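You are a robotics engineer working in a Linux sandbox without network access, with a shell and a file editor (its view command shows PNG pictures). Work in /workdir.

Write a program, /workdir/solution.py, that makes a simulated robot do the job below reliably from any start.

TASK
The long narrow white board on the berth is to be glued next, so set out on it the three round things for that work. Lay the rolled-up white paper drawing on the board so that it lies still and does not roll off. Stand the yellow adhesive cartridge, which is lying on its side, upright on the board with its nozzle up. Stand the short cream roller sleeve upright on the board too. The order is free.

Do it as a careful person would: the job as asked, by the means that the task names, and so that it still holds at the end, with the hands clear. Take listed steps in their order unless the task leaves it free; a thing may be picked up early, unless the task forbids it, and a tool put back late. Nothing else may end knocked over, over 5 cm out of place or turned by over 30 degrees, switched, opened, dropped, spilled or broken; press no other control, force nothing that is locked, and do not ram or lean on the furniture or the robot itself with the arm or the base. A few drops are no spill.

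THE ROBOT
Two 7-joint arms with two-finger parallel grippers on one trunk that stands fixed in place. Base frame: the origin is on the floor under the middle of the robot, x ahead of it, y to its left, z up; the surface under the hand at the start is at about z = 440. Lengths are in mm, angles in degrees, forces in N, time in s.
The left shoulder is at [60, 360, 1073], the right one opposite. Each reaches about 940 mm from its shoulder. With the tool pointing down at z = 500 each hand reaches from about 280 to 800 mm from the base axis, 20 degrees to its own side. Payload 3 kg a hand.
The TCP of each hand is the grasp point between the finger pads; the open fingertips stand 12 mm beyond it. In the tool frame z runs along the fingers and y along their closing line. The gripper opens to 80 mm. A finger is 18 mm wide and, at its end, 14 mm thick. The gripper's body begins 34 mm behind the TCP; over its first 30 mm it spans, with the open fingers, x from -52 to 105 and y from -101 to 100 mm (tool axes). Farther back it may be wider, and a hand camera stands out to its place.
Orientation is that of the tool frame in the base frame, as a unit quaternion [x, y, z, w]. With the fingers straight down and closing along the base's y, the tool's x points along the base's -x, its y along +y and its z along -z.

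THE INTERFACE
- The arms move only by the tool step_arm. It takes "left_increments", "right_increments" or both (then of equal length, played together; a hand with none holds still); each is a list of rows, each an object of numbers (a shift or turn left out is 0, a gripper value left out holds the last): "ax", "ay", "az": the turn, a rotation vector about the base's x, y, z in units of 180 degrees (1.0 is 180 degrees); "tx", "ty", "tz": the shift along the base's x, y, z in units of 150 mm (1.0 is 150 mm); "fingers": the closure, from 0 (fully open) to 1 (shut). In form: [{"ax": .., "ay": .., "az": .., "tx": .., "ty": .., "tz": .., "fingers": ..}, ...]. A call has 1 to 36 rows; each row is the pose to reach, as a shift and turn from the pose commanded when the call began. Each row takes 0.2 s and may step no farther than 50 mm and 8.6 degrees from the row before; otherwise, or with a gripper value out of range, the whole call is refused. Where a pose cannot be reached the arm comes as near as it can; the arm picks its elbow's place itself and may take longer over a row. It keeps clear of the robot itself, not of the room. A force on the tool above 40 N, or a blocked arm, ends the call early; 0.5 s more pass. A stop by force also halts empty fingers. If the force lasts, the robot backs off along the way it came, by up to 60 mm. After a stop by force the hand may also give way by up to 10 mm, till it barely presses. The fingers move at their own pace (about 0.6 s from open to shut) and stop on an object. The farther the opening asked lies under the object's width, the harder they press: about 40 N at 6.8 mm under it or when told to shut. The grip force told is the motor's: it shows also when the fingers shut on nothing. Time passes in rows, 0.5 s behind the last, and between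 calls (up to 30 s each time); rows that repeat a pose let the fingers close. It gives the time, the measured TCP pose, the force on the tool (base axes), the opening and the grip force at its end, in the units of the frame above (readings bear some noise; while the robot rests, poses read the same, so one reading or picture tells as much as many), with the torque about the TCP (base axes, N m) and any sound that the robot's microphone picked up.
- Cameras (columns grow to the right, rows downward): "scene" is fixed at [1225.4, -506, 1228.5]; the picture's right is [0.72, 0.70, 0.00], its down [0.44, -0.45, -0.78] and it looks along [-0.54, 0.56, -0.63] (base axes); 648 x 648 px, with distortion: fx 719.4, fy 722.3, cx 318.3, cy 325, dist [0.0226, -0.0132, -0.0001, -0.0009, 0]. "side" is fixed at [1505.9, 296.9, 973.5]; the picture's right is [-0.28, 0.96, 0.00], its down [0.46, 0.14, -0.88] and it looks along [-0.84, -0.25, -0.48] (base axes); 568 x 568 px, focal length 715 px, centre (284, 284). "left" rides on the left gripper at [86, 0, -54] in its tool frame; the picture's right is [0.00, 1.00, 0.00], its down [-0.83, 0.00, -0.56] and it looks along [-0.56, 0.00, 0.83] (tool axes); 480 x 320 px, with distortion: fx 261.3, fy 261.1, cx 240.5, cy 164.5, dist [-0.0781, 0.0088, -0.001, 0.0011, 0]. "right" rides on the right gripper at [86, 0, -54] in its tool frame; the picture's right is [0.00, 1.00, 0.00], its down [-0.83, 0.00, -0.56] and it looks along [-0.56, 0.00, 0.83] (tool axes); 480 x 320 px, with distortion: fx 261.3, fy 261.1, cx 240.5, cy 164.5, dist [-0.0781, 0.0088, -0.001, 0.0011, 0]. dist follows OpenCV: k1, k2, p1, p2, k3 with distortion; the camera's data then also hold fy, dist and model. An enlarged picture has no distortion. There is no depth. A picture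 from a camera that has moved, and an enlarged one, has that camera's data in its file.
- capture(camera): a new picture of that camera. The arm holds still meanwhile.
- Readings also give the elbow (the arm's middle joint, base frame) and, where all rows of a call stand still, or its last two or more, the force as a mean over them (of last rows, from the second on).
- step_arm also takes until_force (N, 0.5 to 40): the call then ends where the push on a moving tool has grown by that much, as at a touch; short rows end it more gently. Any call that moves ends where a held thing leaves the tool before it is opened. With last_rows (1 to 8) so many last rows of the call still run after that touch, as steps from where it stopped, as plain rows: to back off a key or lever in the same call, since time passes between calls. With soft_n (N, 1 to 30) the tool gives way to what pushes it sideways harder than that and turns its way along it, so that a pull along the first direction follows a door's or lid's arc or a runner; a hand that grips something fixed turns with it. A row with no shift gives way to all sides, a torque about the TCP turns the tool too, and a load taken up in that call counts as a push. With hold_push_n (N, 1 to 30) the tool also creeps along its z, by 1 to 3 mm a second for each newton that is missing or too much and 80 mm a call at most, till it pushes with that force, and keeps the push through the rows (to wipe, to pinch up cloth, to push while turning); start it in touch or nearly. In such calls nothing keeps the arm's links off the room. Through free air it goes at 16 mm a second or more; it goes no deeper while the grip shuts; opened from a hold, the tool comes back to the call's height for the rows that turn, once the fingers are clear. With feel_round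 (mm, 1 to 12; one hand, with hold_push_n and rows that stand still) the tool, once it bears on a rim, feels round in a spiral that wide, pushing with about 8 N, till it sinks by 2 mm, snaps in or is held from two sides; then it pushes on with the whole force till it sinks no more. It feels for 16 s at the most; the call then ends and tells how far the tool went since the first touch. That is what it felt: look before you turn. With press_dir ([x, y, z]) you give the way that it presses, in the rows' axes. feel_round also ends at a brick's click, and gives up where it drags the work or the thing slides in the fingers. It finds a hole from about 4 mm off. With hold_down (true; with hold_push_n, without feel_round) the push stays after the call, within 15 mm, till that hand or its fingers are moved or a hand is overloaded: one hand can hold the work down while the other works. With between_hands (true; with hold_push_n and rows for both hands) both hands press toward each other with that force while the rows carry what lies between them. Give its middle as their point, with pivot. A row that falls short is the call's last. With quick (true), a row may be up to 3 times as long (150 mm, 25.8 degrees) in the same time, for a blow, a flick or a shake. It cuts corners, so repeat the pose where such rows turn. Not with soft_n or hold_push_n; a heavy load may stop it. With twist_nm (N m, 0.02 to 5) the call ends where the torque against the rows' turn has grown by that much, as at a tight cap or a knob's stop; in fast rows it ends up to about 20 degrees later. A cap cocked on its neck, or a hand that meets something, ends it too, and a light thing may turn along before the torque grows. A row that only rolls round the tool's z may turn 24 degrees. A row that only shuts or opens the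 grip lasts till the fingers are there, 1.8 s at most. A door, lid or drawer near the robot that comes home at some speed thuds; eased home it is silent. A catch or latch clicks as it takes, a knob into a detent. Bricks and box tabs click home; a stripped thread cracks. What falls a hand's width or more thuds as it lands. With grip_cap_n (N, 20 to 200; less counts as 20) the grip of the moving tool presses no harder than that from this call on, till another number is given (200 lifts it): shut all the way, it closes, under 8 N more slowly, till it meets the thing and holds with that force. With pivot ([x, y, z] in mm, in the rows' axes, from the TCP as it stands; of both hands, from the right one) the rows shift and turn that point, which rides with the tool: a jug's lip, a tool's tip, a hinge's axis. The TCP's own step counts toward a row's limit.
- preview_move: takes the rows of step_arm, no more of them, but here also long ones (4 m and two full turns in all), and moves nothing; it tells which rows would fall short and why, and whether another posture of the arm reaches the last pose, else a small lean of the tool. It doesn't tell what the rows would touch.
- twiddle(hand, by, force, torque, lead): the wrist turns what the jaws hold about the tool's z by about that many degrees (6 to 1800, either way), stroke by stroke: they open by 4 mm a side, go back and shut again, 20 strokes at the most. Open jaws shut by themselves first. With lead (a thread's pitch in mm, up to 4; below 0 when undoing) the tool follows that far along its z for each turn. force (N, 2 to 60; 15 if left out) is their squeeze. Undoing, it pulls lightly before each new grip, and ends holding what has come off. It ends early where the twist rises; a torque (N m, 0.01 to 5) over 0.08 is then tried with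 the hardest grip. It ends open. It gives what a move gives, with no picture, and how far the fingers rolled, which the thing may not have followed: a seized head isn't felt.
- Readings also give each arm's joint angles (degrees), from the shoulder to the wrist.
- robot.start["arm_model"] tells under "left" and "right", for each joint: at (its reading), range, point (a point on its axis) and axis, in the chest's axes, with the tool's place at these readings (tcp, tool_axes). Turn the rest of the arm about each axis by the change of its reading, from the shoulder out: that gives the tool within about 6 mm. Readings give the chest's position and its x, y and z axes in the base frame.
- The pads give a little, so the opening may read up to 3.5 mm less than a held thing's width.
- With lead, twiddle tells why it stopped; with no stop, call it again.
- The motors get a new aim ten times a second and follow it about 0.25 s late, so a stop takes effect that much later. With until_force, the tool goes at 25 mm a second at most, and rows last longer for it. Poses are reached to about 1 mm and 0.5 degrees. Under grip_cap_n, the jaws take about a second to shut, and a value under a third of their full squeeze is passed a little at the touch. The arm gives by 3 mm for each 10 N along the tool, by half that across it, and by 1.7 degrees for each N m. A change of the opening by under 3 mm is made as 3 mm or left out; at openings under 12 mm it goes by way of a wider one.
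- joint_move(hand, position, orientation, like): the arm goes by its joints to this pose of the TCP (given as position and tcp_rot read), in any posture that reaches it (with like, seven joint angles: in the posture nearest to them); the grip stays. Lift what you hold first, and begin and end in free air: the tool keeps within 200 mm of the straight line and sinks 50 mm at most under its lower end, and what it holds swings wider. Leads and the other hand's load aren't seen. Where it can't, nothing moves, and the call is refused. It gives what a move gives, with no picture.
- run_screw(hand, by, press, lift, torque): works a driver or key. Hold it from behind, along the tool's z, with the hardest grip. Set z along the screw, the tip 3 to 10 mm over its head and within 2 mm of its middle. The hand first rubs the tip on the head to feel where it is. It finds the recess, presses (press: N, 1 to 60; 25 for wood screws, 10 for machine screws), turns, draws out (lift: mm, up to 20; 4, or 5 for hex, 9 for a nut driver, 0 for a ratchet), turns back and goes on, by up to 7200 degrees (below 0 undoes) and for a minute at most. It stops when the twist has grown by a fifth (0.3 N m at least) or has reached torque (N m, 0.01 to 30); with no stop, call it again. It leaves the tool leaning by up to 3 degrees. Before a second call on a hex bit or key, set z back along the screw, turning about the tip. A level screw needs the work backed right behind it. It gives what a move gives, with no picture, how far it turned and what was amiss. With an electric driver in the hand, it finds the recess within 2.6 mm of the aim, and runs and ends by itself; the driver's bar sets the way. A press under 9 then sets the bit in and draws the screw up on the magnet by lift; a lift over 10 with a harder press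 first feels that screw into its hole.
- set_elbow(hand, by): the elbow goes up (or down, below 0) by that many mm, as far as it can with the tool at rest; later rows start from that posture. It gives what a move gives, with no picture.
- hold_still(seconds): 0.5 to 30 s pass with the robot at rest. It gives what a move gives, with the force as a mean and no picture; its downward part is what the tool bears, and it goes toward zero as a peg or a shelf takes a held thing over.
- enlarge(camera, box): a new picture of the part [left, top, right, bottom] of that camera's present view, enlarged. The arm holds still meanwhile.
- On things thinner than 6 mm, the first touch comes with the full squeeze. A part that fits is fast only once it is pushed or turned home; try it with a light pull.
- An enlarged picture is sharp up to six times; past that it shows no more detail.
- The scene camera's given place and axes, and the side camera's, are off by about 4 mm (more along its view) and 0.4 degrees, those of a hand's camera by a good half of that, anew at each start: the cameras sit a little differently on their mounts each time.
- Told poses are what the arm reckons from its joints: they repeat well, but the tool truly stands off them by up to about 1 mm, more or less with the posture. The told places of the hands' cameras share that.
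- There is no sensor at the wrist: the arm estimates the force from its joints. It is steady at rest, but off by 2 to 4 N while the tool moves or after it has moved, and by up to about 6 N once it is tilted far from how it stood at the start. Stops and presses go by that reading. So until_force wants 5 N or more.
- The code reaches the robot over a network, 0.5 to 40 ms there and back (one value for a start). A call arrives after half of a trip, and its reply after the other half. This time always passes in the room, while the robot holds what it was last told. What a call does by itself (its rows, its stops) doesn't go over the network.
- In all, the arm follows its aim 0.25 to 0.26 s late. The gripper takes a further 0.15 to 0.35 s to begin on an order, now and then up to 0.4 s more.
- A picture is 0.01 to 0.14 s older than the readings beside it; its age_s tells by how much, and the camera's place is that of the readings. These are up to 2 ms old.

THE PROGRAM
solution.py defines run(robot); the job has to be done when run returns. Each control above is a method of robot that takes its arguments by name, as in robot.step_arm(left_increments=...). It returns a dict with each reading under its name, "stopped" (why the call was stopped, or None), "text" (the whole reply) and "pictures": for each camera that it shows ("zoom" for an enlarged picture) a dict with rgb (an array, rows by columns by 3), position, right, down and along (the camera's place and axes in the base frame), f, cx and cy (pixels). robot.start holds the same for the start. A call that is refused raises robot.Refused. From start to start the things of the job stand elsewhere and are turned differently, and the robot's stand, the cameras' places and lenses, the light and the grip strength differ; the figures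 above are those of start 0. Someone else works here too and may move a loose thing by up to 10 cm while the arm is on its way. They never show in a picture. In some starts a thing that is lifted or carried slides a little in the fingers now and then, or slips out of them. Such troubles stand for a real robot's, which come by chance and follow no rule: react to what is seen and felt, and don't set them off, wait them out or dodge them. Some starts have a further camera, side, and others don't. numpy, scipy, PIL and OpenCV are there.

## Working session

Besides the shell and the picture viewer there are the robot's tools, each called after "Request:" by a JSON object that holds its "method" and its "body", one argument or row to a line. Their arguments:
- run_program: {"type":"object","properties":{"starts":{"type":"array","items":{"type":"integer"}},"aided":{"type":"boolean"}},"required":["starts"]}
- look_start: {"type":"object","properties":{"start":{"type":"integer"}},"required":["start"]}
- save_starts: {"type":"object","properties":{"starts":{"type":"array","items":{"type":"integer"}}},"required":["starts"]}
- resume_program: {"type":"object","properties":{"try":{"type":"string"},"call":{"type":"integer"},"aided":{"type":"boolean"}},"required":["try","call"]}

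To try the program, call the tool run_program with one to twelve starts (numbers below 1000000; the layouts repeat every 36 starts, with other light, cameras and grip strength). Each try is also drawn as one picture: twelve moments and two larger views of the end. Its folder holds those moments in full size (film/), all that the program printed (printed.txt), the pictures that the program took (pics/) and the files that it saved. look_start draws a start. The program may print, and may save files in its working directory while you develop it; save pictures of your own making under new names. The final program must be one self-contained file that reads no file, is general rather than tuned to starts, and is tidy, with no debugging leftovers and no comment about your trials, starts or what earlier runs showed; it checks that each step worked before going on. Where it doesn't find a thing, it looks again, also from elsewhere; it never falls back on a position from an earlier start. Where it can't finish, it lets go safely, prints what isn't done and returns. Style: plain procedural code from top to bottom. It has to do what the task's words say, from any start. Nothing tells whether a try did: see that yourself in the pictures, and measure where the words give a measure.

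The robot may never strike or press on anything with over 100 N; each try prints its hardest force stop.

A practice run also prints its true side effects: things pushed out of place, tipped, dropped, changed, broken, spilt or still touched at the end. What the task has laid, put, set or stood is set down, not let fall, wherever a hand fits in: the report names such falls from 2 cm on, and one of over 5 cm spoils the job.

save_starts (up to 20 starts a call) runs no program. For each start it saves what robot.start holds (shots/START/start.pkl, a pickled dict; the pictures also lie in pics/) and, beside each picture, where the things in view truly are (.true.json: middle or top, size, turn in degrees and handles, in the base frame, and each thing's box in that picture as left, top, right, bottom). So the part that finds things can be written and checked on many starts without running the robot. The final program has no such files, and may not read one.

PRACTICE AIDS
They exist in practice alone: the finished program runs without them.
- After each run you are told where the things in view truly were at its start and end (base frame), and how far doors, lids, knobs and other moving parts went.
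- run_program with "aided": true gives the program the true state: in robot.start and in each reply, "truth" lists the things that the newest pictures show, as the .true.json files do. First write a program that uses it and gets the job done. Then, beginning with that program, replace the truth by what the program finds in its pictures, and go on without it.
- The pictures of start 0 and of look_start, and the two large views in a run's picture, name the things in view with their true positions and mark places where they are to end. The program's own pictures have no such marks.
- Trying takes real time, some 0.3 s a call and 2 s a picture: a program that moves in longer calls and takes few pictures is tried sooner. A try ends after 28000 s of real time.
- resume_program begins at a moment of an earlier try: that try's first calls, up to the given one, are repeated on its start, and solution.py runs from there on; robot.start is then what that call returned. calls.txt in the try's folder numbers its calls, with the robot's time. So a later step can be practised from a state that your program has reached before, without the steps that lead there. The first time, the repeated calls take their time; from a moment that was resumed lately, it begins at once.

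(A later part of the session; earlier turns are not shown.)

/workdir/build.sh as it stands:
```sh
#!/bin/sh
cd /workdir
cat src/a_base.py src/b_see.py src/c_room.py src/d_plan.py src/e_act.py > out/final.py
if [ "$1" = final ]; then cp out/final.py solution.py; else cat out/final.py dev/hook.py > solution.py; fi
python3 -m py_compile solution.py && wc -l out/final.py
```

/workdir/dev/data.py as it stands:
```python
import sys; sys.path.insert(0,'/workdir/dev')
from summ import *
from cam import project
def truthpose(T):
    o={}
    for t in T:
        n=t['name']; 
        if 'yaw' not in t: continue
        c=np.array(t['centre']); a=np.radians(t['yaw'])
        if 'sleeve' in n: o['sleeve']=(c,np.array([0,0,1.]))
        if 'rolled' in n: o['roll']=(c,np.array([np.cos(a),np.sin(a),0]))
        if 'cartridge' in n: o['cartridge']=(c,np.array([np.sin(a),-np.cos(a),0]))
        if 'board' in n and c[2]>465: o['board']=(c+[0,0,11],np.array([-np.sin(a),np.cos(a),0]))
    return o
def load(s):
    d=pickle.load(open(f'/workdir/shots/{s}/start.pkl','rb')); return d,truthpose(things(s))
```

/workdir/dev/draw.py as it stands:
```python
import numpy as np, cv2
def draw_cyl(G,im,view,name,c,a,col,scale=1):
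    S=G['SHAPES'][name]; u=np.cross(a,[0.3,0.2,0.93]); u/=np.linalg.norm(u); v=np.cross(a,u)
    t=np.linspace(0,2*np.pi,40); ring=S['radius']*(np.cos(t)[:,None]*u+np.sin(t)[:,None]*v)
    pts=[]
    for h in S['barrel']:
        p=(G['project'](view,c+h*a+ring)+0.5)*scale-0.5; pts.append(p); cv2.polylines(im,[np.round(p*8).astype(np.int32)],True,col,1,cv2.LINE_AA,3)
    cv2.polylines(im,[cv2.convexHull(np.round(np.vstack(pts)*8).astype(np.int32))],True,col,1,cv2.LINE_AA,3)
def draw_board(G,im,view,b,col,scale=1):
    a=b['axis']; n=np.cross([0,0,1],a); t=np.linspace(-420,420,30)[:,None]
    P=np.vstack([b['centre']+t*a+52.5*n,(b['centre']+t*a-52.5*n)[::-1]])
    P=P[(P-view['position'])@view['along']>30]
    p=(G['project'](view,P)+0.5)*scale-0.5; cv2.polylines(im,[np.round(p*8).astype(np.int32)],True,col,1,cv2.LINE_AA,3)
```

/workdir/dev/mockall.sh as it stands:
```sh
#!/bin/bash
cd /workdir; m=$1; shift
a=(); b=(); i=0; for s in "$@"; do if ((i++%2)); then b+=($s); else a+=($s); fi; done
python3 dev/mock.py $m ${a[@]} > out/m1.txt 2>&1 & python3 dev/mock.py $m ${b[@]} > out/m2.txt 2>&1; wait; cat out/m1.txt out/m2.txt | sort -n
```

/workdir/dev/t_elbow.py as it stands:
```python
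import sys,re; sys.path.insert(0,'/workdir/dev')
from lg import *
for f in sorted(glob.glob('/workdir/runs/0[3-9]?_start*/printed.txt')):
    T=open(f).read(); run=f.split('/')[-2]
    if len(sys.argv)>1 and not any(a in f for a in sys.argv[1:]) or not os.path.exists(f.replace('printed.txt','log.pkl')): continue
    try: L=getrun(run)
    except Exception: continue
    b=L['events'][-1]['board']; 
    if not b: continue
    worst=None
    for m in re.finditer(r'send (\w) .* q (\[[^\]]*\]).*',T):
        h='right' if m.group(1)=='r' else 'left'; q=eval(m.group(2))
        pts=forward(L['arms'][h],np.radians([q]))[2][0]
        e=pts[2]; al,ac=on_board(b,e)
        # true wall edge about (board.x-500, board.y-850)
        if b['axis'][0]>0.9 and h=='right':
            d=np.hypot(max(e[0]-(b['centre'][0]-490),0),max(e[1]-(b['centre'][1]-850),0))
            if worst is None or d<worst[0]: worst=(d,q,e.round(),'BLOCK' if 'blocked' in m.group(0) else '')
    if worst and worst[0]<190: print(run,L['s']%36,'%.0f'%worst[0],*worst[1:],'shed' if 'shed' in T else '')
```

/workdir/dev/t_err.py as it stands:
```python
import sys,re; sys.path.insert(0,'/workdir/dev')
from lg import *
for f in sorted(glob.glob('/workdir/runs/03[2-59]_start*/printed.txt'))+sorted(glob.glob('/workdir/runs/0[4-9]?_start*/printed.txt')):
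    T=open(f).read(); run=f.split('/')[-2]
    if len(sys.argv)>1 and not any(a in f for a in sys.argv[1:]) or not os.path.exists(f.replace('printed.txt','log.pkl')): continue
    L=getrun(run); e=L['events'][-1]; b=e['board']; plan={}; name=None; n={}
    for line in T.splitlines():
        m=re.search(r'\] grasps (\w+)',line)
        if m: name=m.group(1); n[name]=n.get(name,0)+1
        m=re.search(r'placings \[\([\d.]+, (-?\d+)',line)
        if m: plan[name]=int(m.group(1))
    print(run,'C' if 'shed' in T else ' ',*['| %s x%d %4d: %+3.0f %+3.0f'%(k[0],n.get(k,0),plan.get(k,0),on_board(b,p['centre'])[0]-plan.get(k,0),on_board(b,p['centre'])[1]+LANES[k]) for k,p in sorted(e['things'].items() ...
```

```bash
cd /workdir && SH=1 python3 dev/mock.py j 162 | cut -c1-900; grep -v " route\|locate" runs/031_start162/printed.txt | sed -n '/grasps roll/,$p' | cut -c1-170 | head -30
```

```text
short right None False [669. -97. 454.] 11 [25. 99. -3. 47.  6. 33. 21.]
short right None False [674. -97. 454.] 35 [25. 99. -3. 44.  6. 35. 21.]
short right None False [679. -96. 454.] 57 [25. 99. -3. 41.  5. 36. 21.]
short right None False [684. -96. 454.] 75 [25. 99. -3. 38.  5. 38. 21.]
short right None False [689. -96. 454.] 93 [24. 99. -3. 36.  4. 39. 22.]
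162 YYY | S r1.5 h[10.3, 0.0, 30.2] z[0.3, 0.1, -0.9] x[-0.9, -0.3, -0.3] r0.4 @-326 0.8 z[0.2, 0.3, -0.9] x[-0.6, -0.7, -0.3] r0.4 [[68, 58, -13, 118, -23, -17, 36], [7, -30, -2, 157, 0, 65, 5]] | C r1.8 h[-15.0, 0.0, 2.0] z[-0.0, 0.0, -1.0] x[-1.0, 0.3, 0.0] r0.2 @-386 1.3 z[0.2, 1.0, 0.0] x[-0.0, -0.0, 1.0] r0.8 [[-12, 86, 30, 121, 105, 64, -30], [7, -30, -2, 157, 0, 65, 5]] r0.3 | R r1.2 h[60.0, 0.0, 2.0] z[-0.0, -0.0, -1.0] x[0.2, -1.0, 0.0] r0.3 shedTruez[0.2, 0.5, -0.9] @-236 0.1 z[-0.0, 0.0, -1.0] x[-1.0, -0.1, 0.0] r0.4 [[54, 74, -10, 80, 21, 28, 29], [7, -30, -2, 157, 0, 65, 5]] r0.4 | PUSH r0.3 r0.3 || cord18r+ thin15r+ mg0 sh93 rows418 35s
[121|418] grasps roll [('r', 1.35, [20, 0, 2], [0.0, -0.1, -1.0], [0.2, -1.0, 0.1]), ('r', 1.5, [0, 0, 2], [0.2, -0.0, -1.0], [-0.2, 1.0, -0.1])]
[128|434]  send r 17 [504, -318, 595] z [0.0, -0.1, -1.0] e1 q [7, 55, -8, 125, -52, -2, -48] w 54.2 g 0 F [-1, 1, -3] 
[130|441]  send r 7 [504, -325, 518] z [0.0, -0.0, -1.0] e1 q [0, 69, -4, 114, -52, -5, -52] w 54.2 g 0 F [1, 2, -2] 
[133|449]  send r 12 [504, -328, 461] z [0.0, -0.0, -1.0] e1 q [3, 78, -6, 105, -50, -5, -51] w 54.2 g 0 F [-1, 2, -2] 
[135|456]  send r 3 [504, -328, 461] z [0.0, -0.0, -1.0] e0 q [3, 78, -6, 105, -50, -5, -51] w 30.4 g 21 F [-2, 2, -1] 
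[141|482]  send r 17 [530, -352, 567] z [0.0, 0.7, -0.8] e15 q [-65, 86, 39, 114, -36, 21, -98] w 30.4 g 21 F [-1, 2, -4] stopped in row 15 (right hand): the arm was bloc
[142|489] shed True [525, -425, 463] [0.47, 0.88, 0.0]
[142|489] placings [(0.93, -186, [-0.0, 0.0, -1.0], [-1.0, -0.1, 0.0]), (0.99, -186, [0.0, -0.0, -1.0], [1.0, 0.1, 0.0])]
[150|520]  send r 14 [477, -76, 558] z [-0.3, 0.4, -0.9] e0 q [-7, 73, 28, 112, -15, 12, -34] w 30.4 g 21 F [1, -1, -2] 
[153|532]  send r 13 [538, 107, 542] z [0.0, -0.0, -1.0] e1 q [46, 80, -2, 72, 4, 29, 39] w 30.4 g 20 F [0, 0, -2] 
[154|541]  send r 3 [540, 106, 520] z [-0.0, 0.0, -1.0] e1 q [45, 84, -1, 67, 4, 29, 38] w 30.4 g 21 F [0, 1, -2] 
[157|549]  send r 13 [538, 106, 497] z [0.0, 0.0, -1.0] e9 q [46, 89, -2, 61, 3, 30, 39] w 30.4 g 22 F [1, 0, -1] stopped in row 12 (right hand): the force on the tool ch
[159|552]  send r 3 [538, 106, 497] z [0.0, 0.0, -1.0] e0 q [46, 89, -2, 61, 3, 29, 39] w 37.4 g 0 F [1, 0, -2] 
[160|554]  send r 3 [538, 106, 497] z [0.0, 0.0, -1.0] e0 q [46, 89, -2, 61, 3, 29, 39] w 54.2 g 0 F [1, 0, -2] 
[162|557]  send r 6 [538, 105, 567] z [0.0, 0.0, -1.0] e1 q [46, 75, -2, 78, 4, 27, 38] w 54.2 g 0 F [-2, 0, -1] 
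[173|585]  send r 15 [420, -139, 949] z [-0.2, -0.0, -1.0] e1 q [31, -5, -2, 143, 7, 53, 25] w 54.2 g 0 F [1, 0, -3] 
All three are set out.
                                                                                                                                                                          
```

```bash
cd /workdir && timeout 570 dev/mockall.sh q 0 1 2 3 4 7 8 9 10 13 15 17 18 19 21 22 23 25 26 28 30 31 33 35 | sed 's/ r0\.[0-9]//g' | cut -c1-210
```

```text
 0 YYY | S @-326 0.8 | C r1.9 @-386 1.5 | R shedTruez[0.1, 0.5, -0.9] @-236 -0.1 | PUSH || cord19r+ thin15r+ mg4 sh0 rows423 31s
 1 YYY | R @-206 0.5 | S r1.4 @-316 1.4 | C r1.4 @-386 0.7 || thin15s+ mg9 sh0 rows261 30s
 2 YYY | S r1.0 @-326 1.0 | C r1.9 @-386 1.4 | R r2.3 shedTruez[0.2, 0.7, -0.7] @-236 2.3 | PUSH || cord15r+ thin15r+ plug19r- mg0 sh0 rows450 30s
 3 YYY | R r1.0 @-196 0.6 | S r1.1 @-316 1.0 | C l1.0 @-386 0.7 || thin18s+ rail10r- mg9 sh0 rows363 35s
 4 YYY | S @-326 0.8 | C r2.1 @-386 1.4 | R shedTruez[-0.0, 0.5, -0.9] @-226 0.1 | PUSH || cord23r+ thin15r+ plug-4r-[386, -379, 458] mg6 sh0 rows417 31s
 7 YYY | S r1.0 @-326 1.0 | C r2.3 @-386 1.5 | R r2.3 shedTruez[0.1, 0.5, -0.9] @-236 1.8 | PUSH || cord14r+ thin15r+ mg2 sh0 rows415 31s
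 8 YYY | S r1.1 @-326 1.1 | C r2.4 @-386 1.5 | R r2.8 shedTruez[0.3, 0.4, -0.9] @-236 1.8 | PUSH || cord14r- thin15r+ sock3r+[545, -381, 547] mg0 sh27 rows429 39s
 9 YYY | R r7.5 NUDGE | R r3.0 @-206 1.3 | S r1.3 @-316 1.3 | C r1.1 @-386 0.6 || cord14c+ thin15s+ rail-1r-[345, -318, 458] sock14r+ mg6 sh0 rows448 42s
10 YYY | R @-206 0.8 | S r1.3 @-316 1.3 | C r1.1 @-386 0.6 || cord21c+ thin15s+ rail7r+ mg8 sh0 rows275 34s
13 YYY | R l2.9 @124 0.7 | S l1.0 @-216 0.8 | C l1.2 @-286 0.6 || cord4r- rail5r- mg8 sh0 rows329 44s
15 YYY | S r1.3 @-326 1.2 | C r2.6 @-386 1.6 | R r3.6 shedTruez[0.1, 0.7, -0.7] @-236 3.2 | PUSH || cord14c+ thin15r+ mg7 sh0 rows430 37s
17 YYY | S l1.2 @-326 1.0 | C r2.0 @-386 1.5 | R r1.0 shedTruez[0.0, 0.7, -0.7] @-236 0.3 | PUSH || cord15r+ thin15r+ mg5 sh0 rows505 43s
18 YYY | S r1.7 @-326 1.1 | C r2.0 @-386 1.4 | R r3.6 shedTruez[0.1, 0.5, -0.9] @-236 1.6 | PUSH || cord17r+ thin15r+ mg0 sh0 rows415 35s
19 YYY | R @-196 0.6 | S l1.3 @-306 1.1 | C @-376 0.7 || cord18r+ thin15s+ mg6 sh0 rows304 36s
21 YYY | R @-206 0.5 | S r1.3 @-316 1.3 | C r1.4 @-386 1.0 || cord22c+ thin15s+ rail16r+ mg9 sh0 rows287 33s
22 YYY | S @-326 0.8 | C r2.1 @-386 1.4 | R shedTruez[0.1, 0.5, -0.9] @-236 -0.0 | PUSH || cord16r+ thin15r+ mg6 sh0 rows399 30s
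23 YYY | S @-326 0.8 | C r2.0 @-386 1.5 | R shedTruez[0.2, 0.7, -0.7] @-236 0.7 | PUSH || cord18r+ thin15r+ mg5 sh0 rows450 29s
25 YYY | R @-206 0.6 | S r1.3 @-316 1.4 | C r1.4 @-386 0.7 || thin15s+ mg8 sh0 rows262 25s
26 YYY | R @-196 0.4 | S r1.1 @-306 1.1 | C r1.1 @-376 0.9 || thin15s+ clam23r+ mg9 sh0 rows289 23s
28 YYY | S r1.1 @-326 1.0 | C r2.3 @-386 1.5 | R r3.2 shedTruez[0.2, 0.7, -0.7] @-236 2.3 | PUSH || cord19r+ thin15r+ mg2 sh0 rows453 34s
30 YYY | R @-196 0.3 | S r1.2 @-306 1.1 | C r1.1 @-376 0.9 || thin15s+ mg8 sh0 rows289 27s
31 YYY | R r1.0 @-196 0.8 | S l1.5 @-316 1.2 | C r1.4 @-386 0.7 || cord18r+ thin18s+ mg8 sh0 rows350 37s
33 YYY | R r1.2 @-206 0.7 | S r1.5 @-316 1.4 | C r1.4 @-386 0.7 || thin15s+ mg5 sh0 rows264 27s
35 YYY | R @-206 0.5 | S r1.4 @-316 1.3 | C r1.4 @-386 0.7 || thin15s+ mg9 sh0 rows262 25s
```

```bash
cd /workdir && grep -H "passed its" runs/03[2-9]*/printed.txt runs/04*/printed.txt | cut -c1-170; echo; grep -ho "('[a-z_]*', [^)]*)" runs/03[5-9]*/printed.txt runs/04*/printed.txt | grep -i "sound\|heard" | sort | uniq -c | head; ./build.sh
```

```text
runs/033_start203/printed.txt:[213|553]  send r 19 [460, -98, 452] z [0.0, 0.0, -1.0] e4 q [28, 80, 0, 100, -35, -1, -28] w 0.0 g 0 F [2, -2, 0] stopped in row 19 (right 
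runs/033_start216/printed.txt:[214|605]  send r 18 [463, -64, 453] z [-0.0, 0.0, -1.0] e5 q [53, 83, -8, 93, 60, 10, 83] w 0.0 g 1 F [-1, 0, -3] stopped in row 18 (right 
runs/040_start404/printed.txt:[152|452]  send r 23 [613, -332, 531] z [0.2, 0.6, -0.8] e174 q [-21, 74, 20, 96, 62, 19, 33] w 30.4 g 19 F [-8, -8, -2] stopped in row 15 (

1586 out/final.py
```

Request:
{"method": "run_program", "body": {
  "starts": [473,450,451,453,454,456,470,475,481,460]
}}

```text
start 473: the program ran to its end; ended at 223 s after 95 calls; force stops 0; side effects: none; picture: runs/043_start473/film.png
truly, at the start (base frame, mm): roller sleeve middle [686.0, -179.0, 490.0], turned 137.0 degrees; lining board middle [650.0, 136.0, 473.0], turned -86.0 degrees; rolled joinery drawing middle [427.0, -394.0, 456.0], turned 95.0 degrees; bonding adhesive cartridge middle [488.0, -30.0, 463.0], turned -108.0 degrees; work light cord middle [581.0, 25.0, 797.0]; lining board middle [670.0, 148.0, 451.0], turned -87.0 degrees; oak wedge middle [560.0, 340.0, 454.0], turned -103.0 degrees; parts crate middle [430.0, 395.0, 502.0], turned -87.0 degrees; work light plug middle [350.0, -500.0, 482.0], turned 0.0 degrees; brass hinge middle [560.0, 455.0, 447.0], turned -79.0 degrees; bronze union middle [590.0, 505.0, 469.0], turned -90.0 degrees; door catch middle [475.0, 455.0, 455.0], turned -99.0 degrees
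truly, at the end (base frame, mm): roller sleeve middle [322.0, 139.0, 534.0], turned 137.0 degrees; lining board middle [650.0, 136.0, 473.0], turned -86.0 degrees; rolled joinery drawing middle [407.0, 95.0, 500.0], turned 4.0 degrees; bonding adhesive cartridge middle [261.0, 102.0, 600.0], turned -158.0 degrees; work light cord middle [556.0, 34.0, 794.0]

start 450: the program ran to its end; ended at 230 s after 96 calls; force stops 0; side effects: none; picture: runs/043_start450/film.png
truly, at the start (base frame, mm): roller sleeve middle [731.0, -47.0, 490.0], turned 75.0 degrees; lining board middle [700.0, 136.0, 473.0], turned -86.0 degrees; rolled joinery drawing middle [517.0, -347.0, 467.0], turned -81.0 degrees; bonding adhesive cartridge middle [538.0, -30.0, 463.0], turned -108.0 degrees; work light cord middle [605.0, 33.0, 795.0]; work light plug middle [400.0, -500.0, 482.0], turned 0.0 degrees; brass tee middle [533.0, 339.0, 459.0], turned -95.0 degrees; oak wedge middle [610.0, 340.0, 454.0], turned -103.0 degrees; parts crate middle [480.0, 395.0, 502.0], turned -87.0 degrees; lining board middle [720.0, 148.0, 451.0], turned -88.0 degrees; oak wedge middle [440.0, 340.0, 454.0], turned -99.0 degrees; brass hinge middle [610.0, 455.0, 447.0], turned -79.0 degrees; door catch middle [525.0, 455.0, 455.0], turned -99.0 degrees; bronze union middle [640.0, 505.0, 469.0], turned -90.0 degrees; deck cleat middle [440.0, 455.0, 460.0], turned -87.0 degrees; dust cloth middle [800.0, -551.0, 441.0], its own corners [[666.0, -347.0, 441.0], [628.0, -708.0, 441.0], [926.0, -748.0, 441.0], [963.0, -387.0, 442.0]], 100% lying open
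truly, at the end (base frame, mm): roller sleeve middle [372.0, 141.0, 534.0], turned 107.0 degrees; lining board middle [700.0, 136.0, 473.0], turned -86.0 degrees; rolled joinery drawing middle [464.0, 93.0, 500.0], turned -176.0 degrees; bonding adhesive cartridge middle [311.0, 96.0, 600.0], turned 176.0 degrees; work light cord middle [609.0, 32.0, 797.0]

start 451: the program ran to its end; ended at 205 s after 89 calls; force stops 0; side effects: none; picture: runs/043_start451/film.png
truly, at the start (base frame, mm): roller sleeve middle [676.0, 17.0, 490.0], turned 177.0 degrees; lining board middle [650.0, 136.0, 473.0], turned -86.0 degrees; rolled joinery drawing middle [361.0, -295.0, 456.0], turned 158.0 degrees; bonding adhesive cartridge middle [488.0, -30.0, 463.0], turned -108.0 degrees; work light cord middle [571.0, 21.0, 796.0]; oak wedge middle [560.0, 340.0, 454.0], turned -103.0 degrees; brass tee middle [483.0, 339.0, 459.0], turned -95.0 degrees; parts crate middle [430.0, 395.0, 502.0], turned -87.0 degrees; brass hinge middle [560.0, 455.0, 447.0], turned -79.0 degrees; lining board middle [670.0, 148.0, 451.0], turned -88.0 degrees; bronze union middle [590.0, 505.0, 469.0], turned -90.0 degrees; door catch middle [475.0, 455.0, 455.0], turned -99.0 degrees; oak wedge middle [390.0, 340.0, 454.0], turned -99.0 degrees; deck cleat middle [390.0, 455.0, 460.0], turned -87.0 degrees; brass elbow middle [310.0, 335.0, 460.0], turned -89.0 degrees; brass hinge middle [305.0, 455.0, 447.0], turned -102.0 degrees
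truly, at the end (base frame, mm): roller sleeve middle [344.0, 143.0, 534.0], turned 176.0 degrees; lining board middle [650.0, 136.0, 473.0], turned -86.0 degrees; rolled joinery drawing middle [455.0, 99.0, 500.0], turned -176.0 degrees; bonding adhesive cartridge middle [276.0, 101.0, 600.0], turned 175.0 degrees; work light cord middle [556.0, 25.0, 795.0]

start 453: the program ran to its end; ended at 224 s after 106 calls; force stops 0; side effects: none; picture: runs/043_start453/film.png
truly, at the start (base frame, mm): roller sleeve middle [703.0, -234.0, 490.0], turned -10.0 degrees; lining board middle [650.0, 186.0, 473.0], turned -86.0 degrees; rolled joinery drawing middle [311.0, -231.0, 456.0], turned 30.0 degrees; bonding adhesive cartridge middle [488.0, 20.0, 463.0], turned -108.0 degrees; work light cord middle [580.0, 76.0, 797.0]; lining board middle [670.0, 198.0, 451.0], turned -88.0 degrees; work light plug middle [350.0, -450.0, 482.0], turned 0.0 degrees; oak wedge middle [560.0, 390.0, 454.0], turned -103.0 degrees; parts crate middle [430.0, 445.0, 502.0], turned -87.0 degrees; oak wedge middle [390.0, 390.0, 454.0], turned -99.0 degrees; brass hinge middle [560.0, 505.0, 447.0], turned -79.0 degrees; door catch middle [475.0, 505.0, 455.0], turned -99.0 degrees; bronze union middle [590.0, 555.0, 469.0], turned -90.0 degrees; dust cloth middle [750.0, -501.0, 441.0], its own corners [[616.0, -297.0, 441.0], [578.0, -658.0, 441.0], [876.0, -698.0, 441.0], [913.0, -337.0, 442.0]], 100% lying open
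truly, at the end (base frame, mm): roller sleeve middle [330.0, 191.0, 534.0], turned -11.0 degrees; lining board middle [650.0, 186.0, 473.0], turned -86.0 degrees; rolled joinery drawing middle [446.0, 152.0, 500.0], turned 5.0 degrees; bonding adhesive cartridge middle [263.0, 154.0, 600.0], turned -120.0 degrees; work light cord middle [554.0, 77.0, 795.0]

start 454: the program ran to its end; ended at 183 s after 87 calls; force stops 0; side effects: none; picture: runs/043_start454/film.png
truly, at the start (base frame, mm): roller sleeve middle [688.0, -156.0, 490.0], turned -129.0 degrees; lining board middle [650.0, 136.0, 473.0], turned -86.0 degrees; rolled joinery drawing middle [430.0, -292.0, 456.0], turned 123.0 degrees; bonding adhesive cartridge middle [488.0, -30.0, 463.0], turned -108.0 degrees; work light cord middle [591.0, 29.0, 800.0]; oak wedge middle [560.0, 340.0, 454.0], turned -103.0 degrees; lining board middle [670.0, 148.0, 451.0], turned -87.0 degrees; brass tee middle [483.0, 339.0, 459.0], turned -95.0 degrees; brass hinge middle [560.0, 455.0, 447.0], turned -79.0 degrees; parts crate middle [430.0, 395.0, 502.0], turned -87.0 degrees; bronze union middle [590.0, 505.0, 469.0], turned -90.0 degrees; door catch middle [475.0, 455.0, 455.0], turned -99.0 degrees; oak wedge middle [390.0, 340.0, 454.0], turned -99.0 degrees; deck cleat middle [390.0, 455.0, 460.0], turned -87.0 degrees; brass elbow middle [310.0, 335.0, 460.0], turned -89.0 degrees
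truly, at the end (base frame, mm): roller sleeve middle [335.0, 143.0, 534.0], turned -128.0 degrees; lining board middle [650.0, 136.0, 473.0], turned -86.0 degrees; rolled joinery drawing middle [452.0, 99.0, 500.0], turned -176.0 degrees; bonding adhesive cartridge middle [265.0, 102.0, 600.0], turned -165.0 degrees; work light cord middle [556.0, 27.0, 795.0]

start 456: the program ran to its end; ended at 228 s after 94 calls; force stops 0; side effects: none; picture: runs/043_start456/film.png
truly, at the start (base frame, mm): roller sleeve middle [688.0, -53.0, 490.0], turned 138.0 degrees; lining board middle [650.0, 86.0, 473.0], turned -86.0 degrees; rolled joinery drawing middle [416.0, -403.0, 456.0], turned -74.0 degrees; bonding adhesive cartridge middle [488.0, -80.0, 463.0], turned -108.0 degrees; work light cord middle [595.0, -18.0, 800.0]; lining board middle [670.0, 98.0, 451.0], turned -88.0 degrees; oak wedge middle [560.0, 290.0, 454.0], turned -103.0 degrees; brass tee middle [483.0, 289.0, 459.0], turned -95.0 degrees; small clamp middle [298.0, -114.0, 449.0], turned -80.0 degrees; parts crate middle [430.0, 345.0, 502.0], turned -87.0 degrees; brass hinge middle [560.0, 405.0, 447.0], turned -79.0 degrees; bronze union middle [590.0, 455.0, 469.0], turned -90.0 degrees; oak wedge middle [390.0, 290.0, 454.0], turned -99.0 degrees; door catch middle [475.0, 405.0, 455.0], turned -99.0 degrees; work light plug middle [350.0, -550.0, 482.0], turned 0.0 degrees; deck cleat middle [390.0, 405.0, 460.0], turned -87.0 degrees
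truly, at the end (base frame, mm): roller sleeve middle [327.0, 87.0, 534.0], turned -131.0 degrees; lining board middle [650.0, 86.0, 473.0], turned -86.0 degrees; rolled joinery drawing middle [416.0, 47.0, 500.0], turned -176.0 degrees; bonding adhesive cartridge middle [267.0, 51.0, 600.0], turned -155.0 degrees; work light cord middle [551.0, -10.0, 793.0]

start 470: the program ran to its end; ended at 317 s after 189 calls; force stops 0; side effects: none; picture: runs/043_start470/film.png
truly, at the start (base frame, mm): roller sleeve middle [729.0, -204.0, 490.0], turned -19.0 degrees; lining board middle [700.0, 136.0, 473.0], turned -86.0 degrees; rolled joinery drawing middle [476.0, -357.0, 456.0], turned 13.0 degrees; bonding adhesive cartridge middle [538.0, -30.0, 463.0], turned -108.0 degrees; work light cord middle [614.0, 25.0, 795.0]; work light plug middle [400.0, -500.0, 482.0], turned 0.0 degrees; lining board middle [720.0, 148.0, 451.0], turned -88.0 degrees; brass tee middle [533.0, 339.0, 459.0], turned -95.0 degrees; oak wedge middle [610.0, 340.0, 454.0], turned -103.0 degrees; small clamp middle [348.0, -64.0, 449.0], turned -80.0 degrees; parts crate middle [480.0, 395.0, 502.0], turned -87.0 degrees; oak wedge middle [440.0, 340.0, 454.0], turned -99.0 degrees; brass hinge middle [610.0, 455.0, 447.0], turned -79.0 degrees; door catch middle [525.0, 455.0, 455.0], turned -99.0 degrees
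truly, at the end (base frame, mm): roller sleeve middle [374.0, 140.0, 534.0], turned -18.0 degrees; lining board middle [700.0, 136.0, 473.0], turned -86.0 degrees; rolled joinery drawing middle [479.0, 95.0, 500.0], turned -176.0 degrees; bonding adhesive cartridge middle [319.0, 92.0, 600.0], turned 165.0 degrees; work light cord middle [608.0, 23.0, 795.0]

start 475: the program ran to its end; ended at 229 s after 97 calls; force stops 0; side effects: none; picture: runs/043_start475/film.png
truly, at the start (base frame, mm): roller sleeve middle [719.0, -249.0, 490.0], turned -172.0 degrees; lining board middle [700.0, 136.0, 473.0], turned -86.0 degrees; rolled joinery drawing middle [511.0, -243.0, 456.0], turned 113.0 degrees; bonding adhesive cartridge middle [538.0, -30.0, 463.0], turned -108.0 degrees; work light cord middle [609.0, 46.0, 797.0]; oak wedge middle [610.0, 340.0, 454.0], turned -103.0 degrees; brass tee middle [533.0, 339.0, 459.0], turned -95.0 degrees; work light plug middle [400.0, -500.0, 482.0], turned 0.0 degrees; lining board middle [720.0, 148.0, 451.0], turned -88.0 degrees; parts crate middle [480.0, 395.0, 502.0], turned -87.0 degrees; oak wedge middle [440.0, 340.0, 454.0], turned -99.0 degrees; brass hinge middle [610.0, 455.0, 447.0], turned -79.0 degrees; door catch middle [525.0, 455.0, 455.0], turned -99.0 degrees; bronze union middle [640.0, 505.0, 469.0], turned -90.0 degrees; dust cloth middle [800.0, -551.0, 441.0], its own corners [[666.0, -347.0, 441.0], [628.0, -708.0, 441.0], [926.0, -748.0, 441.0], [963.0, -387.0, 442.0]], 100% lying open; deck cleat middle [440.0, 455.0, 460.0], turned -87.0 degrees
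truly, at the end (base frame, mm): roller sleeve middle [373.0, 140.0, 534.0], turned -171.0 degrees; lining board middle [700.0, 136.0, 473.0], turned -86.0 degrees; rolled joinery drawing middle [465.0, 97.0, 500.0], turned 4.0 degrees; bonding adhesive cartridge middle [313.0, 101.0, 600.0], turned 165.0 degrees; work light cord middle [598.0, 41.0, 793.0]

start 481: the program ran to its end; ended at 202 s after 94 calls; force stops 0; side effects: none; picture: runs/043_start481/film.png
truly, at the start (base frame, mm): roller sleeve middle [525.0, 511.0, 490.0], turned -34.0 degrees; lining board middle [399.0, 591.0, 473.0], turned -41.0 degrees; rolled joinery drawing middle [467.0, 27.0, 456.0], turned 128.0 degrees; bonding adhesive cartridge middle [402.0, 359.0, 463.0], turned -63.0 degrees; work light cord middle [414.0, 447.0, 795.0]; work light plug middle [636.0, -71.0, 482.0], turned 45.0 degrees; lining board middle [404.0, 614.0, 451.0], turned -42.0 degrees; small clamp middle [291.0, 201.0, 449.0], turned -35.0 degrees; parts crate middle [60.0, 619.0, 502.0], turned -42.0 degrees
truly, at the end (base frame, mm): roller sleeve middle [247.0, 446.0, 534.0], turned -44.0 degrees; lining board middle [399.0, 591.0, 473.0], turned -41.0 degrees; rolled joinery drawing middle [530.0, 705.0, 500.0], turned 48.0 degrees; bonding adhesive cartridge middle [223.0, 371.0, 600.0], turned -135.0 degrees; work light cord middle [401.0, 446.0, 794.0]

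start 460: the program ran to its end; ended at 237 s after 97 calls; force stops 0; side effects: none; picture: runs/043_start460/film.png
truly, at the start (base frame, mm): roller sleeve middle [734.0, -113.0, 490.0], turned 132.0 degrees; lining board middle [700.0, 136.0, 473.0], turned -86.0 degrees; rolled joinery drawing middle [527.0, -259.0, 456.0], turned -165.0 degrees; bonding adhesive cartridge middle [538.0, -30.0, 463.0], turned -108.0 degrees; work light cord middle [610.0, 24.0, 795.0]; oak wedge middle [610.0, 340.0, 454.0], turned -103.0 degrees; brass tee middle [533.0, 339.0, 459.0], turned -95.0 degrees; parts crate middle [480.0, 395.0, 502.0], turned -87.0 degrees; brass hinge middle [610.0, 455.0, 447.0], turned -79.0 degrees; bronze union middle [640.0, 505.0, 469.0], turned -90.0 degrees; door catch middle [525.0, 455.0, 455.0], turned -99.0 degrees; oak wedge middle [440.0, 340.0, 454.0], turned -99.0 degrees; lining board middle [720.0, 148.0, 451.0], turned -88.0 degrees; deck cleat middle [440.0, 455.0, 460.0], turned -87.0 degrees; work light plug middle [400.0, -500.0, 482.0], turned 0.0 degrees; brass elbow middle [360.0, 335.0, 460.0], turned -89.0 degrees
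truly, at the end (base frame, mm): roller sleeve middle [371.0, 140.0, 534.0], turned 132.0 degrees; lining board middle [700.0, 136.0, 473.0], turned -86.0 degrees; rolled joinery drawing middle [474.0, 95.0, 500.0], turned 4.0 degrees; bonding adhesive cartridge middle [314.0, 92.0, 600.0], turned 165.0 degrees; work light cord middle [607.0, 30.0, 794.0]
```

```bash
cd /workdir && python3 dev/t_elbow.py 043_; python3 dev/t_err.py 043_; grep -c blocked runs/043*/printed.txt | grep -v :0; grep -v " route\| send" runs/043_start470/printed.txt | cut -c1-150 | sed -n '/grasps/,$p' | head -90
```

```text
043_start473 5 167 [-48, 74, 23, 126, -30, -7, -84] [ 263. -586. 1160.]  shed
043_start450 C | c x1 -386:  -1  +1 | r x1 -236:  -4  -4 | s x1 -326:  -0  +3
043_start451   | c x1 -376:  -1  +2 | r x1 -196:  -2  -1 | s x1 -306:  -1  +0
043_start453   | c x2 -386:  -1  +8 | r x1 -206:  -1  +5 | s x1 -316:  -5  +1
043_start454   | c x1 -386:  -1  +5 | r x1 -206:  +4  -0 | s x1 -316:  -3  +3
043_start456 C | c x1 -386:  +1  +8 | r x1 -236:  -3  +2 | s x1 -326:  +3  +2
043_start460 C | c x1 -386:  -3  -4 | r x1 -226:  -1  +1 | s x1 -326:  -2  +1
043_start470   | c x1 -386:  +4  -3 | r x11 -226:  +4  -2 | s x1 -326:  +0  -0
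043_start473 C | c x1 -386:  -4  +4 | r x1 -236: -10  +2 | s x1 -326:  -1  +2
043_start475 C | c x1 -386:  -2  +5 | r x1 -236:  -0  +1 | s x1 -326:  +1  +0
043_start481   | c x1 -276:  -7  +2 | r x1  174:  -2  +1 | s x1 -206:  -1  -7
[28|153] grasps sleeve [('r', 0.83, [0, 0, 32], [-0.0, 0.0, -1.0], [-1.0, 0.0, 0.0]), ('r', 0.85, [0, 0, 32], [-0.0, -0.0, -1.0], [-0.9, -0.5, 0.0])]
[54|188] locate sleeve [10] sleeve^ [730, -206, 490] ax[0.0, 0.0, 1.0] m0.87 
[56|193] locate sleeve [11] sleeve^ [728, -206, 490] ax[0.0, 0.0, 1.0] m0.89 
[64|208] placings [(0.79, -326, [-0.0, 0.0, -1.0], [-1.0, 0.0, 0.0]), (0.83, -326, [-0.0, 0.0, -1.0], [-0.9, 0.5, 0.0])]
[83|271] locate roll [14, 15, 16, 17] roll_ [476, -365, 457] ax[0.95, 0.31, 0.01] m0.69 
[83|272] locate sleeve [14, 15, 16, 17] sleeve^ [376, 138, 534] ax[0.0, 0.0, 1.0] m0.82 
[83|273] locate cartridge [14, 15, 16, 17] cartridge_ [537, -31, 464] ax[-0.95, 0.3, -0.01] m0.80 
[83|274] grasps cartridge [('r', 1.58, [-15, 0, 2], [0.0, -0.0, -1.0], [-1.0, 0.3, -0.0]), ('l', 1.8, [-15, 0, 2], [0.0, -0.0, -1.0], [-1.0, 0.3, -0.0
[94|290] locate cartridge [18] cartridge_ [539, -32, 464] ax[-0.95, 0.32, 0.0] m0.85 
[96|295] locate cartridge [19] cartridge_ [538, -32, 464] ax[-0.95, 0.32, 0.0] m0.82 
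[102|309] hold [20] m0.49 [-17.0, 0.0, 4.4] ang 90.0
[102|310] placings [(1.17, -386, [0.0, 1.0, 0.0], [0.0, -0.0, 1.0]), (1.37, -386, [-0.5, 0.9, 0.0], [0.0, -0.0, 1.0])]
[112|339] hold [21] m0.56 [-16.4, 0.0, 4.2] ang 91.3
[117|357] hold [24] m0.57 [-16.1, 0.0, 4.2] ang 91.5
[124|378] locate roll [25, 26, 27, 28] roll_ [482, -357, 461] ax[0.97, 0.23, -0.05] m0.72 
[124|378] locate sleeve [25, 26, 27, 28] sleeve^ [374, 139, 534] ax[0.0, 0.0, 1.0] m0.70 
[124|380] locate cartridge [25, 26, 27, 28] cartridge^ [321, 92, 600] ax[0.0, 0.0, 1.0] m0.66 
[135|397] grasps roll [('r', 0.67, [40, 0, 2], [-0.0, -0.0, -1.0], [1.0, 0.2, -0.0]), ('r', 1.18, [20, 0, 5], [-0.2, -0.2, -1.0], [-1.0, -0.2, 0.2])]
[145|415] locate roll [29] roll_ [475, -354, 457] ax[0.97, 0.24, 0.01] m0.59 
[148|419] locate roll [30] roll_ [488, -353, 461] ax[0.97, 0.23, -0.05] m0.59 
[151|435] locate roll [31, 32, 33, 34] roll_ [479, -356, 459] ax[0.98, 0.21, 0.03] m0.72 
[151|436] locate sleeve [31, 32, 33, 34] sleeve^ [377, 138, 534] ax[0.0, 0.0, 1.0] m0.75 
[151|438] locate cartridge [31, 32, 33, 34] cartridge^ [323, 92, 600] ax[0.0, 0.0, 1.0] m0.77 
[151|438] grasps roll [('r', 0.89, [40, 0, 2], [0.0, 0.0, -1.0], [1.0, 0.2, 0.0]), ('r', 1.79, [20, 0, 5], [-0.1, -0.2, -1.0], [-1.0, -0.2, 0.1])]
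[158|449] locate roll [35] roll_ [475, -354, 456] ax[0.97, 0.23, 0.0] m0.61 
[160|454] locate roll [36] roll_ [488, -353, 461] ax[0.97, 0.23, -0.05] m0.57 
[164|467] locate roll [37, 38, 39, 40] roll_ [480, -356, 459] ax[0.98, 0.21, -0.03] m0.67 
[164|468] locate sleeve [37, 38, 39, 40] sleeve^ [378, 138, 534] ax[0.0, 0.0, 1.0] m0.76 
[164|469] locate cartridge [37, 38, 39, 40] cartridge^ [323, 92, 600] ax[0.0, 0.0, 1.0] m0.77 
[164|470] grasps roll [('r', 0.85, [40, 0, 2], [-0.0, -0.0, -1.0], [1.0, 0.2, -0.0]), ('r', 2.0, [0, 0, 2], [-0.2, -0.2, -1.0], [-1.0, -0.2, 0.2])]
[171|479] locate roll [41] roll_ [475, -354, 456] ax[0.97, 0.24, 0.0] m0.60 
[173|485] locate roll [42] roll_ [488, -353, 461] ax[0.97, 0.23, -0.05] m0.59 
[177|502] locate roll [43, 44, 45, 46] roll_ [480, -357, 459] ax[0.98, 0.21, -0.03] m0.69 
[177|503] locate sleeve [43, 44, 45, 46] sleeve^ [378, 138, 534] ax[0.0, 0.0, 1.0] m0.76 
[177|506] locate cartridge [43, 44, 45, 46] cartridge^ [323, 92, 600] ax[0.0, 0.0, 1.0] m0.77 
[177|506] grasps roll [('r', 0.85, [40, 0, 2], [-0.0, -0.0, -1.0], [1.0, 0.2, -0.0]), ('r', 2.03, [0, 0, 2], [-0.2, -0.2, -1.0], [-1.0, -0.2, 0.2])]
[184|514] locate roll [47] roll_ [475, -355, 456] ax[0.97, 0.24, 0.0] m0.61 
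[186|518] locate roll [48] roll_ [488, -351, 461] ax[0.97, 0.25, -0.05] m0.55 
[190|531] locate roll [49, 50, 51, 52] roll_ [480, -356, 459] ax[0.98, 0.21, 0.03] m0.73 
[190|532] locate sleeve [49, 50, 51, 52] sleeve^ [378, 138, 534] ax[0.0, 0.0, 1.0] m0.75 
[190|533] locate cartridge [49, 50, 51, 52] cartridge^ [323, 92, 600] ax[0.0, 0.0, 1.0] m0.77 
[190|534] grasps roll [('r', 0.84, [40, 0, 2], [0.0, 0.0, -1.0], [1.0, 0.2, 0.0]), ('r', 1.77, [20, 0, 5], [-0.1, -0.2, -1.0], [-1.0, -0.2, 0.1])]
[197|542] locate roll [53] roll_ [490, -352, 465] ax[0.97, 0.23, -0.08] m0.60 
[199|546] locate roll [54] roll_ [478, -354, 456] ax[0.97, 0.24, -0.0] m0.56 
[203|562] locate roll [55, 56, 57, 58] roll_ [482, -356, 460] ax[0.98, 0.2, 0.04] m0.68 
[203|564] locate sleeve [55, 56, 57, 58] sleeve^ [377, 138, 534] ax[0.0, 0.0, 1.0] m0.73 
[203|565] locate cartridge [55, 56, 57, 58] cartridge^ [323, 92, 600] ax[0.0, 0.0, 1.0] m0.77 
[203|566] grasps roll [('r', 0.83, [40, 0, 2], [0.0, 0.0, -1.0], [1.0, 0.2, 0.0]), ('r', 1.69, [40, 0, 2], [0.1, -0.2, -1.0], [-1.0, -0.2, -0.0])]
[210|576] locate roll [59] roll_ [475, -354, 456] ax[0.97, 0.23, 0.0] m0.60 
[212|580] locate roll [60] roll_ [487, -353, 461] ax[0.97, 0.23, -0.04] m0.59 
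[216|595] locate roll [61, 62, 63, 64] roll_ [480, -357, 459] ax[0.98, 0.21, -0.03] m0.68 
[216|596] locate sleeve [61, 62, 63, 64] sleeve^ [378, 138, 534] ax[0.0, 0.0, 1.0] m0.75 
[216|597] locate cartridge [61, 62, 63, 64] cartridge^ [323, 92, 600] ax[0.0, 0.0, 1.0] m0.77 
[216|597] grasps roll [('r', 0.84, [40, 0, 2], [-0.0, -0.0, -1.0], [1.0, 0.2, -0.0]), ('r', 2.03, [0, 0, 2], [-0.2, -0.2, -1.0], [-1.0, -0.2, 0.2])]
[222|606] locate roll [65] roll_ [491, -352, 465] ax[0.97, 0.22, -0.08] m0.60 
[224|610] locate roll [66] roll_ [476, -355, 457] ax[0.97, 0.23, 0.01] m0.63 
[228|625] locate roll [67, 68, 69, 70] roll_ [480, -356, 459] ax[0.98, 0.21, -0.03] m0.68 
[228|626] locate sleeve [67, 68, 69, 70] sleeve^ [378, 138, 534] ax[0.0, 0.0, 1.0] m0.76 
[228|628] locate cartridge [67, 68, 69, 70] cartridge^ [323, 92, 600] ax[0.0, 0.0, 1.0] m0.77 
[228|628] grasps roll [('r', 0.84, [40, 0, 2], [-0.0, -0.0, -1.0], [1.0, 0.2, -0.0]), ('r', 2.01, [0, 0, 2], [-0.2, -0.2, -1.0], [-1.0, -0.2, 0.2])]
[235|640] locate roll [71] roll_ [475, -355, 456] ax[0.98, 0.22, 0.0] m0.56 
[238|645] locate roll [72] roll_ [487, -353, 459] ax[0.97, 0.22, -0.02] m0.56 
[241|659] locate roll [73, 74, 75, 76] roll_ [480, -356, 458] ax[0.98, 0.2, 0.02] m0.66 
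[241|660] locate sleeve [73, 74, 75, 76] sleeve^ [377, 137, 534] ax[0.0, 0.0, 1.0] m0.74 
[241|660] locate cartridge [73, 74, 75, 76] cartridge^ [323, 92, 600] ax[0.0, 0.0, 1.0] m0.77 
[241|661] grasps roll [('r', 0.94, [40, 0, 2], [0.0, 0.0, -1.0], [1.0, 0.2, 0.0]), ('r', 2.03, [40, 0, 2], [0.1, -0.2, -1.0], [-1.0, -0.2, -0.0])]
[247|670] locate roll [77] roll_ [475, -354, 456] ax[0.97, 0.23, 0.0] m0.61 
[249|674] locate roll [78] roll_ [489, -352, 459] ax[0.97, 0.23, -0.03] m0.55 
[252|688] locate roll [79, 80, 81, 82] roll_ [480, -357, 459] ax[0.98, 0.21, -0.03] m0.69 
[252|688] locate sleeve [79, 80, 81, 82] sleeve^ [378, 137, 534] ax[0.0, 0.0, 1.0] m0.78 
[252|689] locate cartridge [79, 80, 81, 82] cartridge^ [323, 92, 600] ax[0.0, 0.0, 1.0] m0.77 
[252|690] grasps roll [('r', 0.88, [40, 0, 2], [-0.0, -0.0, -1.0], [1.0, 0.2, -0.0]), ('r', 2.1, [0, 0, 2], [-0.2, -0.2, -1.0], [-1.0, -0.2, 0.2])]
[258|700] locate roll [83] roll_ [475, -355, 456] ax[0.97, 0.23, 0.0] m0.60 
[260|705] locate roll [84] roll_ [488, -352, 461] ax[0.97, 0.24, -0.04] m0.55 
[264|721] locate roll [85, 86, 87, 88] roll_ [480, -356, 458] ax[0.98, 0.2, 0.02] m0.67 
[264|722] locate sleeve [85, 86, 87, 88] sleeve^ [378, 138, 534] ax[0.0, 0.0, 1.0] m0.77 
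[264|723] locate cartridge [85, 86, 87, 88] cartridge^ [323, 92, 600] ax[0.0, 0.0, 1.0] m0.77 
[264|723] grasps roll [('r', 0.89, [40, 0, 2], [0.0, 0.0, -1.0], [1.0, 0.2, 0.0]), ('r', 2.0, [40, 0, 2], [0.1, -0.2, -1.0], [-1.0, -0.2, -0.0])]
[271|736] locate roll [89] roll_ [474, -355, 457] ax[0.97, 0.23, 0.01] m0.64 
[273|741] locate roll [90] roll_ [475, -354, 456] ax[0.97, 0.23, 0.0] m0.61 
[280|764] placings [(0.54, -226, [-0.0, 0.0, -1.0], [-1.0, -0.1, 0.0]), (3.43, -216, [-0.0, 0.2, -1.0], [1.0, 0.1, 0.0])]
[302|838] locate roll [93, 94, 95, 96] roll_ [485, 96, 503] ax[-1.0, -0.06, 0.03] m0.60 
[302|839] locate sleeve [93, 94, 95, 96] sleeve^ [379, 139, 534] ax[0.0, 0.0, 1.0] m0.69 
[302|839] locate cartridge [93, 94, 95, 96] cartridge^ [322, 93, 600] ax[0.0, 0.0, 1.0] m0.72 
[316|871] locate roll [97, 98, 99, 100] roll_ [482, 95, 502] ax[-1.0, -0.06, 0.02] m0.67 
[316|872] locate sleeve [97, 98, 99, 100] sleeve^ [375, 139, 534] ax[0.0, 0.0, 1.0] m0.81 
[316|873] locate cartridge [97, 98, 99, 100] cartridge^ [322, 93, 600] ax[0.0, 0.0, 1.0] m0.72 
All three are set out.
                                                                                                                                                      
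```

```bash
cd /workdir && python3 dev/lg.py 043_start470:29,30,31,53,54,90
```

```text
(no output)
```

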